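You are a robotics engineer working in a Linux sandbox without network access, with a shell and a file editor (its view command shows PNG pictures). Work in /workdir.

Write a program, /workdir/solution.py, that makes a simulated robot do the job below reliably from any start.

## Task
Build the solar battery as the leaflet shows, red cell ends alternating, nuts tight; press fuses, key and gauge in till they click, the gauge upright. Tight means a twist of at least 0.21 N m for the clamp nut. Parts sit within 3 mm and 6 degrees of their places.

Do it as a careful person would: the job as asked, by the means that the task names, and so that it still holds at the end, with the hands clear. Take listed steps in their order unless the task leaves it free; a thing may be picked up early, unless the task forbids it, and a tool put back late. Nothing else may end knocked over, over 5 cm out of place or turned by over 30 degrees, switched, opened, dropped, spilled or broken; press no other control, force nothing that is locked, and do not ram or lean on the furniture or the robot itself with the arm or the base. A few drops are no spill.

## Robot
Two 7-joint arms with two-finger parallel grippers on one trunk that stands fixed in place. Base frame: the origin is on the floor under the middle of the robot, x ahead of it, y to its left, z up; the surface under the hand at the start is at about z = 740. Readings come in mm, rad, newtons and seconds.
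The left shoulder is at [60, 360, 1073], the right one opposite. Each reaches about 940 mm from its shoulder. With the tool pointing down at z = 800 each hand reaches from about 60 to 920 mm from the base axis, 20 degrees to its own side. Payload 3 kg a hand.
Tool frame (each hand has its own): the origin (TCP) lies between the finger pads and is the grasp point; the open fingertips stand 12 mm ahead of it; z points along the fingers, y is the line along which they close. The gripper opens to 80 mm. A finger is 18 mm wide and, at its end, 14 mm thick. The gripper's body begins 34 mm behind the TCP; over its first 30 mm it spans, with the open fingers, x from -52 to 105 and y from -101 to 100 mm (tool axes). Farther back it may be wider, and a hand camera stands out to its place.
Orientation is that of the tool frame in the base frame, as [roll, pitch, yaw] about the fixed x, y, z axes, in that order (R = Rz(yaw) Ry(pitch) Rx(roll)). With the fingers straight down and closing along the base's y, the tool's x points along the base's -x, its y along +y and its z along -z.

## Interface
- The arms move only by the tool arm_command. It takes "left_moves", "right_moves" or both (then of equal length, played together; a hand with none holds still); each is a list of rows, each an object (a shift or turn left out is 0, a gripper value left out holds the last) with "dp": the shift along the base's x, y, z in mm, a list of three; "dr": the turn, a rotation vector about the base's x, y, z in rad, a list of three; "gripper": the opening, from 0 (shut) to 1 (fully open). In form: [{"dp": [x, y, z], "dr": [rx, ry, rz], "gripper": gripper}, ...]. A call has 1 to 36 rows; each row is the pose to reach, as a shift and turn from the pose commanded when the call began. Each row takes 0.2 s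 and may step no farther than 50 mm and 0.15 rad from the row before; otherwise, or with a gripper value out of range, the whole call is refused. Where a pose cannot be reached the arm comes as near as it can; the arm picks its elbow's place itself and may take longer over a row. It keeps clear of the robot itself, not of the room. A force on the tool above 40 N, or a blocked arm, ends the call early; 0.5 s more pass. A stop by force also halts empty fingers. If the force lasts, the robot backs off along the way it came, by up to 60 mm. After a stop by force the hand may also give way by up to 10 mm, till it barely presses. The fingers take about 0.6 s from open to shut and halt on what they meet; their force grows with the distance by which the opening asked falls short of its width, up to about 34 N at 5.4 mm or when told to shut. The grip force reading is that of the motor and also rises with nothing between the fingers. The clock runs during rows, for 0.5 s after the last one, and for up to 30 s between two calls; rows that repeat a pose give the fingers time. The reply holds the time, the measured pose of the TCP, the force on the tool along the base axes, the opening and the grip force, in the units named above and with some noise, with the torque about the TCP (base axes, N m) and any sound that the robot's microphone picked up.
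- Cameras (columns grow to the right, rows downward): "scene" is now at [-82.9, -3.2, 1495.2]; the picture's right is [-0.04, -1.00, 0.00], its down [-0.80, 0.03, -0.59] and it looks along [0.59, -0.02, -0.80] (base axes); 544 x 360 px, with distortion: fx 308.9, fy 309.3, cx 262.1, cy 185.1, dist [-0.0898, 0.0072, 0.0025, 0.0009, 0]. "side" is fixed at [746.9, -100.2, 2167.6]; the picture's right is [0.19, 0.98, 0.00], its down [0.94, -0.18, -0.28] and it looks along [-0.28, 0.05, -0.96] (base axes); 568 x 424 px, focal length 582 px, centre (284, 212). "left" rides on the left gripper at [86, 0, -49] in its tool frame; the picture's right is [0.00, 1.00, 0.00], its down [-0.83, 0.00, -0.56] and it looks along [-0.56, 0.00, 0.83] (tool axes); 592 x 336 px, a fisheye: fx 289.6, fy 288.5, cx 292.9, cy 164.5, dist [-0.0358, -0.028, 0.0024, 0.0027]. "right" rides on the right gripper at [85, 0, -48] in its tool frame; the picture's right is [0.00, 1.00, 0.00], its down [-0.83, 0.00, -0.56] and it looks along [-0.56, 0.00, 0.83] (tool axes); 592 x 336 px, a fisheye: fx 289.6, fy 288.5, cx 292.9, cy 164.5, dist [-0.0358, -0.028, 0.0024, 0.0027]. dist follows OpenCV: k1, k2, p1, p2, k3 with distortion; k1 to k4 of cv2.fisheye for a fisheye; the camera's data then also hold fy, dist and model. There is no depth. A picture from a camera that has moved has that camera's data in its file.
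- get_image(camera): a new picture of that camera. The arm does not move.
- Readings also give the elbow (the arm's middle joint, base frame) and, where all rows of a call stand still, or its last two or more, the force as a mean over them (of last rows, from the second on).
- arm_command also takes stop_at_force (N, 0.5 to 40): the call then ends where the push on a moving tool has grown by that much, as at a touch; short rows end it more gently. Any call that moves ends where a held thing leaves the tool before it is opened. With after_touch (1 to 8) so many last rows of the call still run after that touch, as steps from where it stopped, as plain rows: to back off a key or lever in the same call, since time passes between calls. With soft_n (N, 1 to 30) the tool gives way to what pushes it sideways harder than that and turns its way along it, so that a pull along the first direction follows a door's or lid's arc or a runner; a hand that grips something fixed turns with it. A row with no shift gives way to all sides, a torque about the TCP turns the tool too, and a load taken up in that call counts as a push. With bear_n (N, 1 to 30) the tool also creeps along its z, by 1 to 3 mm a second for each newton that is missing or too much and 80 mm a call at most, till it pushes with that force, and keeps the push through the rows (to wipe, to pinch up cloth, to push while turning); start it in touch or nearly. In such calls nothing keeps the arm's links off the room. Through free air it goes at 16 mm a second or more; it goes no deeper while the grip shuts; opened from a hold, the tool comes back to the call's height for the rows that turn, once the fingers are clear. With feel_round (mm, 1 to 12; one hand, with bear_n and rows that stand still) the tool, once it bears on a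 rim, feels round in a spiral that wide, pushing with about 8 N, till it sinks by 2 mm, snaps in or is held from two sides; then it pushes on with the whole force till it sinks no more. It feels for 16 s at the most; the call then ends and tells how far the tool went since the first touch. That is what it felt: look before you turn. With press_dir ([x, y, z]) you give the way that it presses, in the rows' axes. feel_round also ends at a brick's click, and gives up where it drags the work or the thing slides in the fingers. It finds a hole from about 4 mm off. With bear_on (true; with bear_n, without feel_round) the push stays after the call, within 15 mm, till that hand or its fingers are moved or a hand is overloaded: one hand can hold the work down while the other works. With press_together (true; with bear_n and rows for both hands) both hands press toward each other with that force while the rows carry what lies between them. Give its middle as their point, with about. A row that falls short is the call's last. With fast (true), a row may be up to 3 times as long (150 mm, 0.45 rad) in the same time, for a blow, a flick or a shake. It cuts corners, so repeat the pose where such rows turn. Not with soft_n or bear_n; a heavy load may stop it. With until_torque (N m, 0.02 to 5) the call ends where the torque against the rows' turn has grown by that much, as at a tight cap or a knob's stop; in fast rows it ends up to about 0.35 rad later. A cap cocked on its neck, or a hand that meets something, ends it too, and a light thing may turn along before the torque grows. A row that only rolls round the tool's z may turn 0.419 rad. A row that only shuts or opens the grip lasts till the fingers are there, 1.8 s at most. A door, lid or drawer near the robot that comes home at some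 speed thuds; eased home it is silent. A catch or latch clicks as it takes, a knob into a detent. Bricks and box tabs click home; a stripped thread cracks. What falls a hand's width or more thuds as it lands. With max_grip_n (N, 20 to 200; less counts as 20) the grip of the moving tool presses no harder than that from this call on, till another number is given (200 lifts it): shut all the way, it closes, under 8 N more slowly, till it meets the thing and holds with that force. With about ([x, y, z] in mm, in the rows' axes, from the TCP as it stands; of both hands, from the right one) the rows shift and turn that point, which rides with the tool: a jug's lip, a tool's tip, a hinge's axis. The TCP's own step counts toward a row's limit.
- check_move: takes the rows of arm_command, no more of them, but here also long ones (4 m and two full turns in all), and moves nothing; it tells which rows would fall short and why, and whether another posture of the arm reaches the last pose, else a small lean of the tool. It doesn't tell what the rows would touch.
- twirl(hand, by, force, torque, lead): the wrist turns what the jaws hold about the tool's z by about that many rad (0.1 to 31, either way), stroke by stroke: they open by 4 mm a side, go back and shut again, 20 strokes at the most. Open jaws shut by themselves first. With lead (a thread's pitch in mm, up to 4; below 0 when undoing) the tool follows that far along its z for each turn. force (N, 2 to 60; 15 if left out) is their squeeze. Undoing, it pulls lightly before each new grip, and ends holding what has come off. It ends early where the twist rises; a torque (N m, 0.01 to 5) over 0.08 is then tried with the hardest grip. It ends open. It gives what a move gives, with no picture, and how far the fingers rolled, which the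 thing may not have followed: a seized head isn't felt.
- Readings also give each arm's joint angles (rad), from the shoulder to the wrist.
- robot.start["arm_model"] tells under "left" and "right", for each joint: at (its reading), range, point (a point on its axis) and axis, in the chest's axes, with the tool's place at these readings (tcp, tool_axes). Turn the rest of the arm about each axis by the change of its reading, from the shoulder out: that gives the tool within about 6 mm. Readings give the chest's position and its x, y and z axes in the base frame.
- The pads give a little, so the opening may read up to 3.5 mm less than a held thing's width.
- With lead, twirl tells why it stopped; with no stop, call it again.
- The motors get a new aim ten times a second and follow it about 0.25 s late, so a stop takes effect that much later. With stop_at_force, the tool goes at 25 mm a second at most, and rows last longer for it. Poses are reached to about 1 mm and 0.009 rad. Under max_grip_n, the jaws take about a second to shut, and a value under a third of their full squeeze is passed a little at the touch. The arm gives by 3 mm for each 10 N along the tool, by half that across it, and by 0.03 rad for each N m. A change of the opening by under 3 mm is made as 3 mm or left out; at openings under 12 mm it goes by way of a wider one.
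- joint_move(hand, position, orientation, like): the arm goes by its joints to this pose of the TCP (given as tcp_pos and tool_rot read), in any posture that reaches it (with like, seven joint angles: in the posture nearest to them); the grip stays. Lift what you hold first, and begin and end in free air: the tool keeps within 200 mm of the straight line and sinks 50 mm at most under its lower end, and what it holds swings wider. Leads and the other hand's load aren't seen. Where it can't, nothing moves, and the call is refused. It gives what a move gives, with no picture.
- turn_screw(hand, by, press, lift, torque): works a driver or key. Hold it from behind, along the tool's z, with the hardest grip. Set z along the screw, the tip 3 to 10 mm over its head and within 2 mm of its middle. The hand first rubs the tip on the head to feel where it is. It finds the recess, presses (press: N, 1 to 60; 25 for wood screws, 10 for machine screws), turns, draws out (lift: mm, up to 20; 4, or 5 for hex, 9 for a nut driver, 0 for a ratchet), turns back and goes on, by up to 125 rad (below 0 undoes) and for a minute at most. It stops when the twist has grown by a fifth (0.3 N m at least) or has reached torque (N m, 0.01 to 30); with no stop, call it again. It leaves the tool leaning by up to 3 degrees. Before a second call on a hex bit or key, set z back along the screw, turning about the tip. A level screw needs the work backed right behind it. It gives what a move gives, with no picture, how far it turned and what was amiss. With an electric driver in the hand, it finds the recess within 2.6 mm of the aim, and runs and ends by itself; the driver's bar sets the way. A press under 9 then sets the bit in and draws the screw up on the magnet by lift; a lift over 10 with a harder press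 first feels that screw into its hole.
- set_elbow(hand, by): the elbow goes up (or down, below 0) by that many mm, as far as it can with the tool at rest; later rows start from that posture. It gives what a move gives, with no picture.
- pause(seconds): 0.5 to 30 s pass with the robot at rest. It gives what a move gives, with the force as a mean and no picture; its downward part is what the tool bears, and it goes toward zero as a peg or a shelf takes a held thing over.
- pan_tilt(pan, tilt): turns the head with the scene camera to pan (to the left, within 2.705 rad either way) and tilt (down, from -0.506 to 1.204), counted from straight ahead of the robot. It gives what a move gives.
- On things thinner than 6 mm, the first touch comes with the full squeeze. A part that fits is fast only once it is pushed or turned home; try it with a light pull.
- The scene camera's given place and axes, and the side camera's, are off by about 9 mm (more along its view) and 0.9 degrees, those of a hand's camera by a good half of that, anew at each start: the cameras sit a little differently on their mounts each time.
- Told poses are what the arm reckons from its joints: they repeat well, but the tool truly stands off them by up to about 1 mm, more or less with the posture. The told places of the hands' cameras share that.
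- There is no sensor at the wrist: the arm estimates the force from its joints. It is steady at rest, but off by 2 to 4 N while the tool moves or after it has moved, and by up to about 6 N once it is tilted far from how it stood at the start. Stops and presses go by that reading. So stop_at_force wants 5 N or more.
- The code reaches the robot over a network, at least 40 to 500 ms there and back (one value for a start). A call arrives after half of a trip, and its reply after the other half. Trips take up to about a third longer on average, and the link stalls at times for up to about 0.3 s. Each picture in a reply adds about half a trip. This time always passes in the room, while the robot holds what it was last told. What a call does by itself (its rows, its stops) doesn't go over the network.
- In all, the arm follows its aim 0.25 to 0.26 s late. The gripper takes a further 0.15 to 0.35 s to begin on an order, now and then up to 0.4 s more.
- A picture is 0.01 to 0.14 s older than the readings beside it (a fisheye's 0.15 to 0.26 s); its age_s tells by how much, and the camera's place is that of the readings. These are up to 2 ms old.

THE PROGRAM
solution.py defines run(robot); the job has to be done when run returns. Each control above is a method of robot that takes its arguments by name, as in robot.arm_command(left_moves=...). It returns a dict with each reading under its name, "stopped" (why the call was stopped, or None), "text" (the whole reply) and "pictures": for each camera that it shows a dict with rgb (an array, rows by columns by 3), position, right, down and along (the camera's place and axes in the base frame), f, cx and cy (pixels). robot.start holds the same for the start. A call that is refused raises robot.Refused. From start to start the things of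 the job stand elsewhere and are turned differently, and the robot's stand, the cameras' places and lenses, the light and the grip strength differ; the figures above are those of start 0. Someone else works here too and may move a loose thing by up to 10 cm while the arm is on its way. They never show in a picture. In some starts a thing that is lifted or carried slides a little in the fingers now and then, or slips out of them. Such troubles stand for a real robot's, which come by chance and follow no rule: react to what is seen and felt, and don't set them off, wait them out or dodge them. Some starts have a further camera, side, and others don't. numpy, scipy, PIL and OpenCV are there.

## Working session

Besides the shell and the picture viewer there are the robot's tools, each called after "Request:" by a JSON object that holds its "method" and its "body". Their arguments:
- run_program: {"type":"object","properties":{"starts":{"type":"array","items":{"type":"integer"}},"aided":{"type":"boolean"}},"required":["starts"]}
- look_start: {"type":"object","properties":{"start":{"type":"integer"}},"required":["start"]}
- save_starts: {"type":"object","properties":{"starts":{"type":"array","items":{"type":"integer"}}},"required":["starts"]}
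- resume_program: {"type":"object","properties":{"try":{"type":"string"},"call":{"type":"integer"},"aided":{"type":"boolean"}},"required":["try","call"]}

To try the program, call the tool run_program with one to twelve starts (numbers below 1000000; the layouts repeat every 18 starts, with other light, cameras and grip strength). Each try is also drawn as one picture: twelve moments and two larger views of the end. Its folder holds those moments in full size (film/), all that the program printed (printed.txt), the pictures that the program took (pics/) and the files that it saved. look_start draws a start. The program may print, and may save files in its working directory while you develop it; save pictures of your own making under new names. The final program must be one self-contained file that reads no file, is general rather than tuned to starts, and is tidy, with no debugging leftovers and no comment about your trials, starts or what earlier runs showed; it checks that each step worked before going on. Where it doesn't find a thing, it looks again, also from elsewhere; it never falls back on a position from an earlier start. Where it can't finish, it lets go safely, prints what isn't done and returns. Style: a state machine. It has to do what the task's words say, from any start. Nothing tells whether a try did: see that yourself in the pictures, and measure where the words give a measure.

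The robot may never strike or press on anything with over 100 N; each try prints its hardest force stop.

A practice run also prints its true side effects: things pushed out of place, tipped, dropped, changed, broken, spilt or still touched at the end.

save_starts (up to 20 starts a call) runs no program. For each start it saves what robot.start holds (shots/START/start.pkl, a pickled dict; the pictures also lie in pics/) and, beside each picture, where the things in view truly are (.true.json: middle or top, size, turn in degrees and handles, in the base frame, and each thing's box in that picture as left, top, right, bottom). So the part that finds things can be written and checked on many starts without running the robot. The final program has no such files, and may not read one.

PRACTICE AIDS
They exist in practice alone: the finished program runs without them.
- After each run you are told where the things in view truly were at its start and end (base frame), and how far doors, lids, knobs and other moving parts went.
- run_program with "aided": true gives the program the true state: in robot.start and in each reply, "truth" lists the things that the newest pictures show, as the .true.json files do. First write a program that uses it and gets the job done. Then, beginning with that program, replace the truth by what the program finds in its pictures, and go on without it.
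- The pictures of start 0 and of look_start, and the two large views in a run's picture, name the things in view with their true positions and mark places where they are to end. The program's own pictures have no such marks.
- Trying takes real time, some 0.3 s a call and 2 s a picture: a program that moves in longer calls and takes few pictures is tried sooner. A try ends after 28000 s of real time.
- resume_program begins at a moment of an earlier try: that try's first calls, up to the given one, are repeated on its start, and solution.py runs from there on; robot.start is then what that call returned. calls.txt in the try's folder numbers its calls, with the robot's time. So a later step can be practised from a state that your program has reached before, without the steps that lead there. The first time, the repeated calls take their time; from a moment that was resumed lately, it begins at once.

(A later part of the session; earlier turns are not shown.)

Request:
{"method": "run_program", "body": {"starts": [19,24,7,9,10,12]}}

```text
start 19: the program ran to its end; ended at 555 s after 289 calls; force stops 0; side effects: none; picture: runs/015_start19/film.png
truly, at the start (base frame, mm): battery cell middle [580.0, 462.0, 798.0], turned -173.0 degrees; battery cell middle [707.0, 40.0, 798.0], turned 35.0 degrees; battery cell middle [603.0, 231.0, 798.0], turned 110.0 degrees; battery cell middle [692.0, 377.0, 798.0], turned 169.0 degrees; insulating plate middle [492.0, 329.0, 782.0], turned -99.0 degrees; copper link middle [463.0, -299.0, 749.0], turned -16.0 degrees; insulating plate middle [485.0, 285.0, 782.0], turned -99.0 degrees; copper link middle [487.0, -216.0, 749.0], turned 105.0 degrees; insulating plate middle [478.0, 240.0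, 782.0], turned -99.0 degrees; copper link middle [801.0, -392.0, 749.0], turned -69.0 degrees; red terminal middle [441.0, -174.0, 761.0], turned 112.0 degrees; black terminal middle [710.0, -196.0, 761.0], turned -13.0 degrees; pressure plate middle [410.0, 54.0, 746.0], turned 88.0 degrees; clamp nut middle [651.0, -493.0, 748.0], turned -6.0 degrees; clamp nut middle [389.0, -209.0, 748.0], turned -116.0 degrees; red fuse middle [492.0, -478.0, 744.0], turned -127.0 degrees
truly, at the end (base frame, mm): battery cell middle [580.0, 462.0, 798.0], turned -173.0 degrees; battery cell middle [707.0, 40.0, 798.0], turned 35.0 degrees; battery cell middle [603.0, 231.0, 798.0], turned 110.0 degrees; battery cell middle [692.0, 377.0, 798.0], turned 169.0 degrees; insulating plate middle [492.0, 329.0, 782.0], turned -99.0 degrees; copper link middle [463.0, -299.0, 749.0], turned -16.0 degrees; insulating plate middle [485.0, 285.0, 782.0], turned -99.0 degrees; copper link middle [487.0, -216.0, 749.0], turned 105.0 degrees; insulating plate middle [478.0, 240.0, 782.0], turned -99.0 degrees; copper link middle [801.0, -392.0, 749.0], turned -69.0 degrees; red terminal middle [401.0, -141.0, 761.0], turned 112.0 degrees; black terminal middle [710.0, -196.0, 761.0], turned -13.0 degrees; pressure plate middle [410.0, 54.0, 746.0], turned 88.0 degrees; clamp nut middle [651.0, -493.0, 748.0], turned -6.0 degrees; clamp nut middle [389.0, -209.0, 748.0], turned -116.0 degrees; red fuse middle [540.0, 98.0, 777.0], turned -91.0 degrees
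 0.57
    FOUND key [ 562. -259.  757.] up [ 0.  1. -0.] 0.57
@254 red terminal at [ 441. -172.  761.] right w12 p[ 0.  0. 35.] z[ 0.  0. -1.] to [ 400. -140.  740.] yaw -0.0 cpu 48
    sight 259 [ 0.1 -0.6 -0.4] [-0.1 -0.  -0. ] 0.68
    sight 261 [ 0.9  0.1 -2.4] [ 0.2 -0.2  0.1] 0.74
    sight 264 [-0.9 -0.   1.1] [-0.  -0.2 -0.1] 0.68
    in hand 266 [-2.8  0.4 -0. ] -5.5 w 10.9 0.51 0.72
    in hand 269 [-1.2  0.3  0.5] -1.0 w 10.9 0.56 0.79
    FOUND red terminal [ 594. -274.  749.] up [-1. -0.  0.] 0.7
key: no hand can take it to its place
key: no hand can take it to its place
key: no hand can take it to its place
key: no hand can take it to its place
key: no hand can take it to its place
key: no hand can take it to its place
not done: key, gauge, insulating plate, insulating plate, insulating plate, cell, cell, cell, cell, link, link, link, red terminal, black terminal, pressure plate, nut, nut
............................................................................................................................................................................................................................................................................................................................................................................................................................................................................................................................................................................................................................................................................................................................................................................................................................................................................................................................................................................................................................................................................................................................................................................................................................................................................................................................................................................................................................................................................................................................................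................
calls 289 cpu 92 done 3 troubles [('red fuse', 1), ('yellow fuse', 1), ('key', 7)]

start 24: the program ran to its end; ended at 1353 s after 623 calls; force stops 0; side effects: none; picture: runs/015_start24/film.png
truly, at the start (base frame, mm): battery cell middle [651.0, 71.0, 798.0], turned -156.0 degrees; battery cell middle [437.0, 364.0, 798.0], turned 81.0 degrees; battery cell middle [405.0, 275.0, 798.0], turned 102.0 degrees; battery cell middle [623.0, 389.0, 798.0], turned 168.0 degrees; insulating plate middle [606.0, 290.0, 782.0], turned -112.0 degrees; copper link middle [354.0, -357.0, 749.0], turned 179.0 degrees; insulating plate middle [589.0, 248.0, 782.0], turned -112.0 degrees; copper link middle [523.0, -262.0, 749.0], turned 23.0 degrees; insulating plate middle [572.0, 207.0, 782.0], turned -112.0 degrees; copper link middle [792.0, -249.0, 749.0], turned -177.0 degrees; red terminal middle [580.0, -417.0, 761.0], turned 65.0 degrees; black terminal middle [456.0, -358.0, 761.0], turned -145.0 degrees; pressure plate middle [388.0, 42.0, 746.0], turned -95.0 degrees; clamp nut middle [372.0, -300.0, 748.0], turned 51.0 degrees; clamp nut middle [714.0, -432.0, 748.0], turned -66.0 degrees; red fuse middle [522.0, -355.0, 744.0], turned 69.0 degrees
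truly, at the end (base frame, mm): battery cell middle [570.0, 66.0, 806.0], turned -90.0 degrees; battery cell middle [570.0, -22.0, 806.0], turned -90.0 degrees; battery cell middle [570.0, -66.0, 806.0], turned 91.0 degrees; battery cell middle [570.0, 23.0, 806.0], turned 90.0 degrees; insulating plate middle [570.0, -44.0, 785.0], turned 90.0 degrees; copper link middle [556.0, 1.0, 865.0], turned -90.0 degrees; insulating plate middle [570.0, 44.0, 785.0], turned -90.0 degrees; insulating plate middle [570.0, 0.0, 785.0], turned -90.0 degrees; copper link middle [586.0, -43.0, 865.0], turned -89.0 degrees; red terminal middle [555.0, 67.0, 877.0], turned 66.0 degrees; black terminal middle [556.0, -66.0, 877.0], turned -145.0 degrees; pressure plate middle [570.0, 0.0, 881.0], turned -90.0 degrees; clamp nut middle [570.0, -110.0, 899.0], turned -5.0 degrees; clamp nut middle [570.0, 110.0, 896.0], turned -86.0 degrees; red fuse middle [490.0, 97.0, 777.0], turned -90.0 degrees; blue fuse middle [490.0, 51.0, 777.0], turned 90.0 degrees
oulder); short by 4.0 mm and 0.0 rad)
nut: the left arm was stopped: out of reach
      [617] arm_command: left hand out of reach, approached as far as the arm can: row 1 (row 1: joint 7 at its end (1 is at the shoulder); short by 8.0 mm and 0.0 rad)
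nut: the left arm was stopped: out of reach
      [619] arm_command: left hand out of reach, approached as far as the arm can: row 1 (row 1: joint 7 at its end (1 is at the shoulder); short by 8.0 mm and 0.0 rad)
nut: the left arm was stopped: out of reach
      [621] arm_command: left hand out of reach, approached as far as the arm can: row 1 (row 1: joint 7 at its end (1 is at the shoulder); short by 9.0 mm and 0.0 rad)
nut: the left arm was stopped: out of reach
      [623] arm_command: left hand out of reach, approached as far as the arm can: row 1 (row 1: joint 7 at its end (1 is at the shoulder); short by 9.0 mm and 0.0 rad)
nut: the left arm was stopped: out of reach
............................................................................................................................................................................................................................................................................................................................................................................................................................................................................................................................................................................................................................................................................................................................................................................................................................................................................................................................................................................................................................................................................................................................................................................................................................................................................................................................................................................................................................................................................................................................................................
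calls 623 cpu 67 done 19 troubles [('red fuse', 1), ('nut', 10)]

start 7: the program ran to its end; ended at 1130 s after 581 calls; force stops 0; side effects: none; picture: runs/015_start7/film.png
truly, at the start (base frame, mm): battery cell middle [623.0, 106.0, 798.0], turned 167.0 degrees; battery cell middle [298.0, 224.0, 798.0], turned -26.0 degrees; battery cell middle [461.0, 492.0, 798.0], turned -63.0 degrees; battery cell middle [509.0, 204.0, 798.0], turned -51.0 degrees; insulating plate middle [393.0, 286.0, 782.0], turned -85.0 degrees; copper link middle [672.0, -250.0, 749.0], turned 61.0 degrees; insulating plate middle [397.0, 241.0, 782.0], turned -85.0 degrees; copper link middle [447.0, -199.0, 749.0], turned -28.0 degrees; insulating plate middle [402.0, 196.0, 782.0], turned -85.0 degrees; copper link middle [488.0, -266.0, 749.0], turned 59.0 degrees; red terminal middle [626.0, -208.0, 761.0], turned -93.0 degrees; black terminal middle [357.0, -294.0, 761.0], turned 37.0 degrees; pressure plate middle [285.0, 35.0, 746.0], turned -90.0 degrees; clamp nut middle [402.0, -351.0, 748.0], turned -158.0 degrees; clamp nut middle [462.0, -408.0, 748.0], turned 114.0 degrees; red fuse middle [307.0, -143.0, 744.0], turned -88.0 degrees
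truly, at the end (base frame, mm): battery cell middle [520.0, 21.0, 806.0], turned 90.0 degrees; battery cell middle [520.0, -66.0, 806.0], turned 90.0 degrees; battery cell middle [520.0, -22.0, 806.0], turned -90.0 degrees; battery cell middle [520.0, 66.0, 806.0], turned -90.0 degrees; insulating plate middle [520.0, 0.0, 785.0], turned -90.0 degrees; copper link middle [536.0, -44.0, 865.0], turned 90.0 degrees; insulating plate middle [520.0, 44.0, 785.0], turned 90.0 degrees; copper link middle [506.0, 0.0, 865.0], turned -90.0 degrees; insulating plate middle [520.0, -44.0, 785.0], turned -90.0 degrees; copper link middle [534.0, 44.0, 865.0], turned 91.0 degrees; red terminal middle [506.0, 66.0, 877.0], turned -93.0 degrees; black terminal middle [505.0, -65.0, 877.0], turned -176.0 degrees; pressure plate middle [520.0, 1.0, 881.0], turned -90.0 degrees; clamp nut middle [402.0, -351.0, 748.0], turned -158.0 degrees; clamp nut middle [520.0, 110.0, 896.0], turned 86.0 degrees; red fuse middle [440.0, 98.0, 777.0], turned -90.0 degrees
 short by 14.0 mm and 0.0 rad)
nut: the right arm was stopped: out of reach
      [575] arm_command: right hand out of reach, approached as far as the arm can: row 1 (row 1: joint 7 at its end (1 is at the shoulder); short by 8.0 mm and 0.0 rad)
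nut: the right arm was stopped: out of reach
      [577] arm_command: right hand out of reach, approached as far as the arm can: row 1 (row 1: joint 7 at its end (1 is at the shoulder); short by 9.0 mm and 0.0 rad)
nut: the right arm was stopped: out of reach
      [579] arm_command: right hand out of reach, approached as far as the arm can: row 1 (row 1: joint 7 at its end (1 is at the shoulder); short by 10.0 mm and 0.0 rad)
nut: the right arm was stopped: out of reach
      [581] arm_command: right hand out of reach, approached as far as the arm can: row 1 (row 1: joint 7 at its end (1 is at the shoulder); short by 10.0 mm and 0.0 rad)
nut: the right arm was stopped: out of reach
............................................................................................................................................................................................................................................................................................................................................................................................................................................................................................................................................................................................................................................................................................................................................................................................................................................................................................................................................................................................................................................................................................................................................................................................................................................................................................................................................................................................................................................................................................................................................................
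calls 581 cpu 68 done 18 troubles [('cell', 1), ('nut', 10)]

start 9: the program ran to its end; ended at 1002 s after 513 calls; force stops 0; side effects: none; picture: runs/015_start9/film.png
truly, at the start (base frame, mm): battery cell middle [608.0, -76.0, 798.0], turned 9.0 degrees; battery cell middle [336.0, 361.0, 798.0], turned -165.0 degrees; battery cell middle [599.0, 82.0, 798.0], turned -7.0 degrees; battery cell middle [525.0, 212.0, 798.0], turned 170.0 degrees; insulating plate middle [421.0, 342.0, 782.0], turned -84.0 degrees; copper link middle [441.0, -490.0, 749.0], turned -52.0 degrees; insulating plate middle [426.0, 297.0, 782.0], turned -84.0 degrees; copper link middle [426.0, -257.0, 749.0], turned 11.0 degrees; insulating plate middle [431.0, 252.0, 782.0], turned -84.0 degrees; copper link middle [716.0, -266.0, 749.0], turned -172.0 degrees; red terminal middle [356.0, -163.0, 761.0], turned 130.0 degrees; black terminal middle [537.0, -435.0, 761.0], turned -102.0 degrees; pressure plate middle [336.0, 40.0, 746.0], turned 98.0 degrees; clamp nut middle [302.0, -412.0, 748.0], turned -148.0 degrees; clamp nut middle [409.0, -313.0, 748.0], turned -134.0 degrees; red fuse middle [289.0, -194.0, 744.0], turned 144.0 degrees
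truly, at the end (base frame, mm): battery cell middle [520.0, 22.0, 806.0], turned 90.0 degrees; battery cell middle [519.0, -66.0, 806.0], turned 90.0 degrees; battery cell middle [520.0, -21.0, 806.0], turned -90.0 degrees; battery cell middle [520.0, 67.0, 806.0], turned -90.0 degrees; insulating plate middle [520.0, -44.0, 785.0], turned 90.0 degrees; copper link middle [535.0, 45.0, 865.0], turned 90.0 degrees; insulating plate middle [520.0, 44.0, 785.0], turned 90.0 degrees; copper link middle [406.0, -238.0, 747.0], turned 13.0 degrees; insulating plate middle [520.0, 0.0, 785.0], turned 89.0 degrees; copper link middle [506.0, 2.0, 865.0], turned -90.0 degrees; red terminal middle [356.0, -163.0, 761.0], turned 130.0 degrees; black terminal middle [537.0, -435.0, 761.0], turned -102.0 degrees; pressure plate middle [336.0, 40.0, 746.0], turned 98.0 degrees; clamp nut middle [302.0, -412.0, 748.0], turned -148.0 degrees; clamp nut middle [409.0, -313.0, 748.0], turned -134.0 degrees; red fuse middle [440.0, 99.0, 777.0], turned -91.0 degrees
] 0.85
    sight 481 [ 0.7  0.2 -1.5] [ 0.1 -0.1 -0.2] 0.88
    sight 484 [ 0.1  0.1 -0. ] [-0.  -0.1 -0. ] 0.87
    in hand 486 [-1.   0.1  1. ] 0.4 w 14.4 0.77 0.81
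    in hand 489 [-2.1  0.1  0.5] -0.7 w 14.4 0.55 0.75
    case [-0.54  0.5   0.17] (np.float64(0.7034764846995397), 198)
    in hand 491 [ 1.1 -0.1 -2.7] 1.8 w 14.4 0.51 0.73
    case [-0.37  0.54 -0.16] (np.float64(0.680647796480301), 373)
    sunk [ 0.52 -0.    1.65] [-0.2 -1.2 -0.6]
    case [-0.69  0.09 -0.1 ] (np.float64(0.6885407895886657), 384)
    check [0.47 1.02 0.97] [1.3 0.  0.5] 0.81
link: no hand can take it to its place
link: no hand can take it to its place
link: no hand can take it to its place
link: no hand can take it to its place
link: no hand can take it to its place
link: no hand can take it to its place
link: no hand can take it to its place
not done: link, red terminal, black terminal, pressure plate, nut, nut
............................................................................................................................................................................................................................................................................................................................................................................................................................................................................................................................................................................................................................................................................................................................................................................................................................................................................................................................................................................................................................................................................................................................................................................................................................................................................................................................................................................................................................................................................................................................................................
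calls 513 cpu 114 done 14 troubles [('key', 1), ('cell', 1), ('link', 2), ('link', 7)]

start 10: the program ran to its end; ended at 1286 s after 767 calls; force stops 0; side effects: none; picture: runs/015_start10/film.png
truly, at the start (base frame, mm): battery cell middle [650.0, 549.0, 798.0], turned -26.0 degrees; battery cell middle [665.0, 361.0, 798.0], turned 132.0 degrees; battery cell middle [723.0, 464.0, 798.0], turned 150.0 degrees; battery cell middle [839.0, 475.0, 798.0], turned -43.0 degrees; insulating plate middle [492.0, 500.0, 782.0], turned -78.0 degrees; copper link middle [508.0, -69.0, 749.0], turned -6.0 degrees; insulating plate middle [502.0, 456.0, 782.0], turned -78.0 degrees; copper link middle [386.0, 15.0, 749.0], turned -117.0 degrees; insulating plate middle [511.0, 412.0, 782.0], turned -78.0 degrees; copper link middle [440.0, -292.0, 749.0], turned 159.0 degrees; red terminal middle [488.0, -174.0, 761.0], turned 116.0 degrees; black terminal middle [740.0, 137.0, 761.0], turned 134.0 degrees; pressure plate middle [401.0, 238.0, 746.0], turned 97.0 degrees; clamp nut middle [581.0, -302.0, 748.0], turned 87.0 degrees; clamp nut middle [835.0, -170.0, 748.0], turned 85.0 degrees; red fuse middle [459.0, -17.0, 744.0], turned 45.0 degrees
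truly, at the end (base frame, mm): battery cell middle [619.0, 216.0, 806.0], turned -90.0 degrees; battery cell middle [620.0, 84.0, 806.0], turned 90.0 degrees; battery cell middle [620.0, 172.0, 806.0], turned 89.0 degrees; battery cell middle [620.0, 128.0, 806.0], turned -90.0 degrees; insulating plate middle [620.0, 106.0, 785.0], turned -91.0 degrees; copper link middle [605.0, 151.0, 865.0], turned -90.0 degrees; insulating plate middle [621.0, 194.0, 785.0], turned 90.0 degrees; copper link middle [634.0, 194.0, 865.0], turned -91.0 degrees; insulating plate middle [619.0, 150.0, 785.0], turned -90.0 degrees; red terminal middle [604.0, 216.0, 877.0], turned 116.0 degrees; black terminal middle [606.0, 84.0, 877.0], turned 133.0 degrees; pressure plate middle [620.0, 151.0, 881.0], turned -90.0 degrees; clamp nut middle [620.0, 260.0, 899.0], turned 18.0 degrees; clamp nut middle [422.0, -61.0, 748.0], turned 177.0 degrees; red fuse middle [540.0, 248.0, 777.0], turned 90.0 degrees; blue fuse middle [540.0, 203.0, 777.0], turned 90.0 degrees
t go in
    in hand 731 [-5.9 -0.2  3.1] -2.4 w 28.9 0.64 0.76
    FOUND nut [420. -60. 748.] up [-0.  0.  1.] 0.69
@737 nut at [420. -60. 748.] left w30 p[ 0.  0. 17.] z[ 0.  0. -1.] to [620. 260. 886.] yaw -2.1 cpu 72
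    sight 739 [ 2.   0.3 -1.3] [ 0. -0.  0.] 0.61
    sight 741 [0.5 0.5 1.6] [0. 0. 0.] 0.66
    sight 744 [0.2 0.1 0.3] [ 0.2 -0.4  0. ] 0.68
    in hand 746 [-2.6 -0.3  1.3] -0.7 w 28.5 0.7 0.77
    in hand 749 [-5.4 -0.4  2.8] -1.9 w 28.5 0.7 0.86
    case [0.98 1.38 2.09] (np.float64(0.5969845534737461), 397)
    in hand 751 [-4.1 -0.   1.9] -1.1 w 28.5 0.67 0.81
    case [0.78 1.02 1.66] (np.float64(0.5639158815297147), 713)
    sunk [ 0.72 -0.39 20.91] [-0.4 -0.2  3.1]
      [754] arm_command: the left went: [0.7, -2.8, -0.1]
    felt [ 0.62 -3.49 20.71] [2.5 0.4 5.4]
nut: it does not go in
    in hand 759 [-6.4 -0.3  2.8] -2.7 w 28.5 0.53 0.77
    FOUND nut [422. -61. 748.] up [-0.  0.  1.] 0.62
not done: nut, nut
............................................................................................................................................................................................................................................................................................................................................................................................................................................................................................................................................................................................................................................................................................................................................................................................................................................................................................................................................................................................................................................................................................................................................................................................................................................................................................................................................................................................................................................................................................................................................................
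calls 767 cpu 73 done 18 troubles [('nut', 7)]

start 12: the program ran to its end; ended at 1027 s after 581 calls; force stops 0; side effects: none; picture: runs/015_start12/film.png
truly, at the start (base frame, mm): battery cell middle [634.0, 369.0, 798.0], turned -160.0 degrees; battery cell middle [376.0, 146.0, 798.0], turned 0.0 degrees; battery cell middle [609.0, 156.0, 798.0], turned 7.0 degrees; battery cell middle [614.0, 239.0, 798.0], turned 59.0 degrees; insulating plate middle [467.0, 228.0, 782.0], turned -61.0 degrees; copper link middle [461.0, -295.0, 749.0], turned -97.0 degrees; insulating plate middle [488.0, 189.0, 782.0], turned -61.0 degrees; copper link middle [755.0, -41.0, 749.0], turned 78.0 degrees; insulating plate middle [510.0, 149.0, 782.0], turned -61.0 degrees; copper link middle [531.0, -228.0, 749.0], turned 29.0 degrees; red terminal middle [530.0, -276.0, 761.0], turned -95.0 degrees; black terminal middle [509.0, -508.0, 761.0], turned -67.0 degrees; pressure plate middle [415.0, -89.0, 746.0], turned 83.0 degrees; clamp nut middle [615.0, -461.0, 748.0], turned 99.0 degrees; clamp nut middle [426.0, -439.0, 748.0], turned 164.0 degrees; red fuse middle [518.0, -344.0, 744.0], turned -113.0 degrees
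truly, at the end (base frame, mm): battery cell middle [620.0, -73.0, 806.0], turned -90.0 degrees; battery cell middle [619.0, -28.0, 806.0], turned 90.0 degrees; battery cell middle [619.0, -116.0, 806.0], turned 90.0 degrees; battery cell middle [620.0, 16.0, 806.0], turned -91.0 degrees; insulating plate middle [619.0, -94.0, 785.0], turned -90.0 degrees; copper link middle [605.0, -51.0, 865.0], turned -89.0 degrees; insulating plate middle [620.0, -6.0, 785.0], turned -90.0 degrees; copper link middle [635.0, -95.0, 865.0], turned 90.0 degrees; insulating plate middle [619.0, -50.0, 785.0], turned -90.0 degrees; copper link middle [635.0, -6.0, 865.0], turned 91.0 degrees; red terminal middle [604.0, 17.0, 877.0], turned -95.0 degrees; black terminal middle [605.0, -115.0, 877.0], turned -66.0 degrees; pressure plate middle [620.0, -49.0, 881.0], turned -90.0 degrees; clamp nut middle [620.0, 60.0, 900.0], turned 84.0 degrees; clamp nut middle [426.0, -439.0, 748.0], turned 164.0 degrees; red fuse middle [540.0, 48.0, 777.0], turned -91.0 degrees
t by 7.0 mm and 0.0 rad)
nut: the right arm was stopped: out of reach
      [575] arm_command: right hand out of reach, approached as far as the arm can: row 1 (row 1: joint 7 at its end (1 is at the shoulder); short by 7.0 mm and 0.0 rad)
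nut: the right arm was stopped: out of reach
      [577] arm_command: right hand out of reach, approached as far as the arm can: row 1 (row 1: joint 7 at its end (1 is at the shoulder); short by 8.0 mm and 0.0 rad)
nut: the right arm was stopped: out of reach
      [579] arm_command: right hand out of reach, approached as far as the arm can: row 1 (row 1: joint 7 at its end (1 is at the shoulder); short by 9.0 mm and 0.0 rad)
nut: the right arm was stopped: out of reach
      [581] arm_command: right hand out of reach, approached as far as the arm can: row 1 (row 1: joint 7 at its end (1 is at the shoulder); short by 10.0 mm and 0.0 rad)
nut: the right arm was stopped: out of reach
............................................................................................................................................................................................................................................................................................................................................................................................................................................................................................................................................................................................................................................................................................................................................................................................................................................................................................................................................................................................................................................................................................................................................................................................................................................................................................................................................................................................................................................................................................................................................................
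calls 581 cpu 63 done 18 troubles [('yellow fuse', 1), ('nut', 10)]
```

```bash
cd /workdir && cat > tr.sh <<'E'
#!/bin/bash
# tr.sh RUN [before] [after]: context of each trouble
for d in runs/$1*; do echo "=== $d"; grep -v "^\.\.\.\." $d/printed.txt | awk '!(s==$0){print} {s=$0}' | grep -E -B${2:-4} -A${3:-2} "^[a-z ]+: |Traceback|MISSING" | cut -c1-${4:-175} | head -${5:-40}; done
E
chmod +x tr.sh; ./tr.sh 015_start19 5 3 175 70; ./tr.sh 015_start9 5 3 175 70
```

```text
=== runs/015_start19
@44 red fuse at [ 491. -477.  744.] right w29 p[-11.   0.  14.] z[0.96 0.   0.3 ] > w9 p[ 0. -1. 33.] z[ 0.    0.43 -0.9 ] to [539.  98. 760.] yaw -1.6 cpu 25
    sight 46 [-0.4 -0.2 -1.2] [-0.1 -0.1  0. ] 0.82
    sight 48 [0. 0. 0.] [0. 0. 0.] 0.37
red fuse: the red fuse is not where it was
    FOUND red fuse [ 549. -493.  744.] up [-1. -0. -0.] 0.81
@57 red fuse at [ 549. -493.  744.] right w29 p[-12.   0.  17.] z[0.9  0.   0.43] > w9 p[-0.  1. 33.] z[ 0.   -0.43 -0.9 ] to [539.  98. 760.] yaw -1.6 cpu 26
    sight 59 [-0.4  0.7 -1.3] [-0.1 -0.1  0.2] 0.79
--
@142 yellow fuse at [ 385. -128.  744.] right w29 p[-11.   0.  17.] z[0.96 0.   0.3 ] > w9 p[ 0.  0. 30.] z[ 0.  0. -1.] to [539.   6. 760.] yaw -1.6 cpu 32
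    sight 145 [ 0.  -0.3 -1.2] [-0.2  0.  -0.4] 0.82
    sight 147 [-0.2 -0.4  0.9] [0.  0.1 0. ] 0.74
    sight 150 [-0.   0.1  0. ] [-0.   0.2  0.2] 0.65
    in hand 152 [-2.5  0.7  1.2] 0.5 w 28.1 0.35 0.54
yellow fuse: there is no way to the meeting place
    in hand 157 [-2.   0.9  1.4] 0.6 w 28.1 0.49 0.7
    FOUND yellow fuse [ 559. -259.  744.] up [-1. -0. -0.] 0.65
@163 yellow fuse at [ 559. -259.  744.] right w29 p[-10.   0.  12.] z[0.99 0.   0.15] > w9 p[ 0.  0. 30.] z[ 0.  0. -1.] to [539.   6. 760.] yaw -1.6 cpu 35
--
    case [ 0.4  -0.12  0.63] (np.float64(0.7855096004019729), 683)
    sunk [ 0.37  0.05 19.37] [-0.5  1.7  0.2]
      [240] arm_command: the left went: [0.1, 0.1, -0.9] | heard: snap | stopped in row 3 (left hand): it sank and bears again, or is held from two sides
    felt [ 0.37 -0.15  5.07] [ 0.1 -2.7 -0.4]
    pressed [ 0.47 -0.25  4.97] [-4.   1.2 10.5]
key: it does not go home
      [245] arm_command: heard: pop
    in hand 248 [-2.8  0.3  3.5] 1.8 w 8.1 0.42 0.57
    FOUND key [ 562. -259.  757.] up [ 0.  1. -0.] 0.57
--
    sight 261 [ 0.9  0.1 -2.4] [ 0.2 -0.2  0.1] 0.74
    sight 264 [-0.9 -0.   1.1] [-0.  -0.2 -0.1] 0.68
    in hand 266 [-2.8  0.4 -0. ] -5.5 w 10.9 0.51 0.72
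    in hand 269 [-1.2  0.3  0.5] -1.0 w 10.9 0.56 0.79
    FOUND red terminal [ 594. -274.  749.] up [-1. -0.  0.] 0.7
key: no hand can take it to its place
not done: key, gauge, insulating plate, insulating plate, insulating plate, cell, cell, cell, cell, link, link, link, red terminal, black terminal, pressure plate, nut, nut
calls 289 cpu 92 done 3 troubles [('red fuse', 1), ('yellow fuse', 1), ('key', 7)]
=== runs/015_start9
    sight 164 [ 0.2  0.6 -2.6] [-0.5  0.2 -1.4] 0.74
    sight 166 [-0.1 -0.4  0.9] [-0.4  0.2 -0.2] 0.73
    sight 169 [-0.2 -0.3  0.5] [-0.3  0.1 -0.1] 0.69
    in hand 171 [-3.9  0.2  2.5] -1.5 w 33.3 0.44 0.58
      [172] arm_command: stopped in row 6 (right hand): the held thing left the tool
key: the right arm was stopped: stopped in row 6 (right hand): the held thing left the tool; the commanded pose is now the measured one
    FOUND key [ 626. -212.  750.] up [-0.95  0.   -0.31] 0.73
@181 key at [ 626. -212.  750.] right w34 p[-8.  0. 23.] z[0.95 0.   0.31] > w9 p[ 0.  0. 34.] z[ 0.  0. -1.] to [439. -46. 756.] yaw -1.6 cpu 42
    sight 183 [ 0.3  0.4 -2.4] [-0.3  0.1 -2.2] 0.76
--
    sight 378 [-1.  -0.1 -1.5] [ 0.2  0.3 -0.3] 0.82
    sight 380 [-0.2 -0.1  0.5] [-0.2  0.6 -0. ] 0.81
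    sight 383 [-0.2 -0.2 -0.2] [ 0.  -0.1 -0. ] 0.75
    in hand 385 [-0.  -0.9 -0. ] 0.8 w 52.0 0.46 0.73
      [386] arm_command: stopped in row 4 (right hand): the held thing left the tool
cell: the right arm was stopped: stopped in row 4 (right hand): the held thing left the tool; the commanded pose is now the measured one
    FOUND cell [337. 364. 798.] up [-0.  0.  1.] 0.73
@397 cell at [337. 364. 798.] right w52 p[ 0. -0. 97.] z[ 0.    0.15 -0.99] to [519. -66. 748.] yaw 1.6 cpu 59
    sight 401 [-0.5  0.5 -1.6] [-0.2  0.6  0.1] 0.85
--
    sight 445 [-0.3 -0.6 -0.5] [0.2 0.  0.3] 0.88
    sight 447 [ 0.2  0.2 -0.4] [ 0.  -0.  -0.4] 0.87
    sight 450 [ 0.2  0.  -0.3] [-0.   0.  -0.1] 0.83
    in hand 452 [-0.3  0.1  0.2] -0.7 w 14.4 0.71 0.76
      [453] arm_command: stopped in row 4 (right hand): the held thing left the tool
link: the right arm was stopped: stopped in row 4 (right hand): the held thing left the tool; the commanded pose is now the measured one
    FOUND link [ 405. -238.  747.] up [-1.  0.  0.] 0.76
@462 link at [ 715. -265.  750.] right w15 p[-0.  1. 20.] z[ 0.   -0.43 -0.9 ] to [505.  -0. 855.] yaw 1.6 cpu 63
    sight 464 [-0.4 -1.  -0.4] [ 0.1 -0.  -2.3] 0.83
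    sight 466 [0. 0. 0.] [0. 0. 0.] 0.35
link: the link is not where it was
    FOUND link [ 643. -244.  749.] up [ 0. -0.  1.] 0.81
@477 link at [ 643. -244.  749.] right w15 p[ 0. -0. 18.] z[ 0.    0.15 -0.99] to [505.  -0. 855.] yaw 1.6 cpu 64
    sight 479 [-1.  -0.1  0.9] [ 0.1 -0.2 -0.9] 0.85
--
    in hand 491 [ 1.1 -0.1 -2.7] 1.8 w 14.4 0.51 0.73
    case [-0.37  0.54 -0.16] (np.float64(0.680647796480301), 373)
    sunk [ 0.52 -0.    1.65] [-0.2 -1.2 -0.6]
    case [-0.69  0.09 -0.1 ] (np.float64(0.6885407895886657), 384)
    check [0.47 1.02 0.97] [1.3 0.  0.5] 0.81
link: no hand can take it to its place
not done: link, red terminal, black terminal, pressure plate, nut, nut
calls 513 cpu 114 done 14 troubles [('key', 1), ('cell', 1), ('link', 2), ('link', 7)]
```

```bash
cd /workdir && for r in 24 7 10 12; do ./tr.sh 015_start$r 3 1 165 200 | awk '/^nut|@.* nut/{n++} n<4' | head -32; done; grep -h -A2 "twirl" runs/015_start*/printed.txt | cut -c1-200 | head -40
```

```text
=== runs/015_start24
@42 red fuse at [ 521. -354.  744.] right w29 p[-11.   0.  14.] z[0.96 0.   0.3 ] > w9 p[ 0. -1. 33.] z[ 0.    0.43 -0.9 ] to [490.  99. 760.] yaw -1.6 cpu 29
    sight 45 [-0.2  0.2 -1.5] [ 0.   0.1 -0.6] 0.82
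    sight 47 [0. 0. 0.] [0. 0. 0.] 0.36
red fuse: the red fuse is not where it was
    FOUND red fuse [ 504. -412.  744.] up [-1.  0. -0.] 0.84
--
      [604] twirl: fingers rolled: 19.722 | strokes: 7
    twirl False [ 0.64 -0.26  4.07]
      [605] arm_command: left hand out of reach, approached as far as the arm can: row 4 (row 4: joint 7 at its end (1 is at the shoulder); short by 0.0 mm and 0.105
nut: the left arm was stopped: out of reach
      [607] arm_command: left hand out of reach, approached as far as the arm can: row 4 (row 4: joint 7 at its end (1 is at the shoulder); short by 17.0 mm and 0.0 
nut: the left arm was stopped: out of reach
      [609] arm_command: left hand out of reach, approached as far as the arm can: row 2 (row 2: joint 7 at its end (1 is at the shoulder); short by 16.0 mm and 0.0 
nut: the left arm was stopped: out of reach
      [611] arm_command: left hand out of reach, approached as far as the arm can: row 2 (row 2: joint 7 at its end (1 is at the shoulder); short by 18.0 mm and 0.0 
=== runs/015_start7
    case [ 0.64 -0.28  0.5 ] (np.float64(0.6825787428715583), 243)
    check [ 0.24  0.69 -0.11] [ 0.7 -0.1 -0.2] 0.57
@387 cell at [298. 224. 798.] right w52 p[ 0.  0. 96.] z[ 0.  0. -1.] to [520. -66. 747.] yaw 1.6 cpu 54
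cell: there is no way to the cell
    FOUND cell [298. 223. 799.] up [-0. -0.  1.] 0.57
--
      [562] twirl: fingers rolled: 6.336 | strokes: 7 | stopped: the twist at the wrist rose to the torque asked for
    twirl True [-1.11  0.19  3.5 ]
      [563] arm_command: right hand out of reach, approached as far as the arm can: row 11 (row 11: joint 7 at its end (1 is at the shoulder); short by 0.0 mm and 0.
nut: the right arm was stopped: out of reach
      [565] arm_command: right hand out of reach, approached as far as the arm can: row 4 (row 4: joint 7 at its end (1 is at the shoulder); short by 10.0 mm and 0.0
nut: the right arm was stopped: out of reach
      [567] arm_command: right hand out of reach, approached as far as the arm can: row 3 (row 3: joint 7 at its end (1 is at the shoulder); short by 18.0 mm and 0.0
nut: the right arm was stopped: out of reach
      [569] arm_command: right hand out of reach, approached as far as the arm can: row 2 (row 2: joint 7 at its end (1 is at the shoulder); short by 10.0 mm and 0.0
=== runs/015_start10
      [549] twirl: fingers rolled: 19.722 | strokes: 7
    twirl False [-0.65  0.02  7.68]
      [550] arm_command: left hand out of reach, approached as far as the arm can: row 5 (row 5: joint 7 at its end (1 is at the shoulder); short by 0.0 mm and 0.105
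nut: the left arm was stopped: out of reach
    MISSING ['nut']
nut: it is nowhere to be seen
    MISSING ['nut']
    FOUND nut [ 933. -549.  755.] up [-1.  0.  0.] 0.55
--
    sunk [ 0.17 -0.15 21.13] [-0.1  0.1  3. ]
      [640] arm_command: the left went: [0.4, -2.7, 0.0]
    felt [-0.33 -3.45 21.13] [0.1 0.5 4.7]
nut: it does not go in
    in hand 645 [-5.9 -0.1  3. ] -2.0 w 28.9 0.67 0.78
--
    sunk [ 1.18  0.1  21.28] [-1.2 -0.1  0.8]
      [670] arm_command: the left went: [0.9, -3.0, -0.1]
    felt [ 1.58 -2.7  21.28] [1.3 2.4 3.9]
=== runs/015_start12
@118 yellow fuse at [ 458. -367.  744.] right w29 p[-11.   0.  17.] z[0.96 0.   0.3 ] > w9 p[ 0.  0. 30.] z[ 0.  0. -1.] to [540. -43. 760.] yaw -1.6 cpu 29
    sight 120 [ 0.2 -0.4 -1. ] [-0.1 -0.2 -0.4] 0.87
    sight 122 [0. 0. 0.] [0. 0. 0.] 0.39
yellow fuse: the yellow fuse is not where it was
    FOUND yellow fuse [ 412. -398.  744.] up [-1. -0. -0.] 0.88
--
      [562] twirl: fingers rolled: 19.199 | strokes: 7
    twirl False [-0.05 -0.35  4.87]
      [563] arm_command: right hand out of reach, approached as far as the arm can: row 5 (row 5: joint 7 at its end (1 is at the shoulder); short by 0.0 mm and 0.05
nut: the right arm was stopped: out of reach
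      [565] arm_command: right hand out of reach, approached as far as the arm can: row 3 (row 3: joint 7 at its end (1 is at the shoulder); short by 10.0 mm and 0.0
nut: the right arm was stopped: out of reach
      [567] arm_command: right hand out of reach, approached as far as the arm can: row 2 (row 2: joint 7 at its end (1 is at the shoulder); short by 14.0 mm and 0.0
nut: the right arm was stopped: out of reach
      [569] arm_command: right hand out of reach, approached as far as the arm can: row 2 (row 2: joint 7 at its end (1 is at the shoulder); short by 18.0 mm and 0.0
      [549] twirl: fingers rolled: 19.722 | strokes: 7
    twirl False [-0.65  0.02  7.68]
      [550] arm_command: left hand out of reach, approached as far as the arm can: row 5 (row 5: joint 7 at its end (1 is at the shoulder); short by 0.0 mm and 0.105 rad)
nut: the left arm was stopped: out of reach
--
      [562] twirl: fingers rolled: 19.199 | strokes: 7
    twirl False [-0.05 -0.35  4.87]
      [563] arm_command: right hand out of reach, approached as far as the arm can: row 5 (row 5: joint 7 at its end (1 is at the shoulder); short by 0.0 mm and 0.052 rad)
nut: the right arm was stopped: out of reach
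--
      [577] twirl: fingers rolled: 17.104 | strokes: 6
    twirl False [ 0.56 -1.14  5.68]
      [579] twirl: fingers rolled: 16.755 | strokes: 6
    twirl False [ 0.96 -1.54  2.48]
      [581] twirl: fingers rolled: 4.259 | strokes: 5 | stopped: the twist at the wrist rose to the torque asked for
    twirl True [ 0.16 -0.74  1.58]
    case [ 0.12  0.29 -1.03] (np.float64(0.7511859480846701), 316)
    check [-0.26  0.31  0.67] [ 1.1  0.6 -0. ] 0.73
--
      [604] twirl: fingers rolled: 19.722 | strokes: 7
    twirl False [ 0.64 -0.26  4.07]
      [605] arm_command: left hand out of reach, approached as far as the arm can: row 4 (row 4: joint 7 at its end (1 is at the shoulder); short by 0.0 mm and 0.105 rad)
nut: the left arm was stopped: out of reach
--
      [558] twirl: fingers rolled: 17.104 | strokes: 6
    twirl False [-1.11  0.29  7.6 ]
      [560] twirl: fingers rolled: 17.104 | strokes: 6
    twirl False [-1.11  0.19  4.3 ]
      [562] twirl: fingers rolled: 6.336 | strokes: 7 | stopped: the twist at the wrist rose to the torque asked for
    twirl True [-1.11  0.19  3.5 ]
      [563] arm_command: right hand out of reach, approached as far as the arm can: row 11 (row 11: joint 7 at its end (1 is at the shoulder); short by 0.0 mm and 0.157 rad)
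nut: the right arm was stopped: out of reach
```

```bash
cd /workdir && wc -l src/*.py && ls
```

```text
  100 src/a_geometry.py
  302 src/b_models.py
   58 src/c_hand.py
  400 src/d_vision.py
  157 src/e_arm.py
   68 src/f_room.py
  165 src/g_finder.py
  120 src/h_motion.py
  260 src/i_plan.py
  335 src/j_job.py
 1965 total
base.py
build.py
crop.py
dev.py
devrun.py
dims.py
ed.py
ex1.py
ex2.py
geo.py
lg.py
mock.py
old
pics
runs
sfm.py
shots
smoke.py
solution.py
src
start0
t1.py
t2.py
t3.py
t4.py
t5.py
t6.py
t6split.py
t7.py
t8.py
t9.py
tmp
top.py
tr.sh
up.py
vw.py
x_dbg.py
x_torque.py
```

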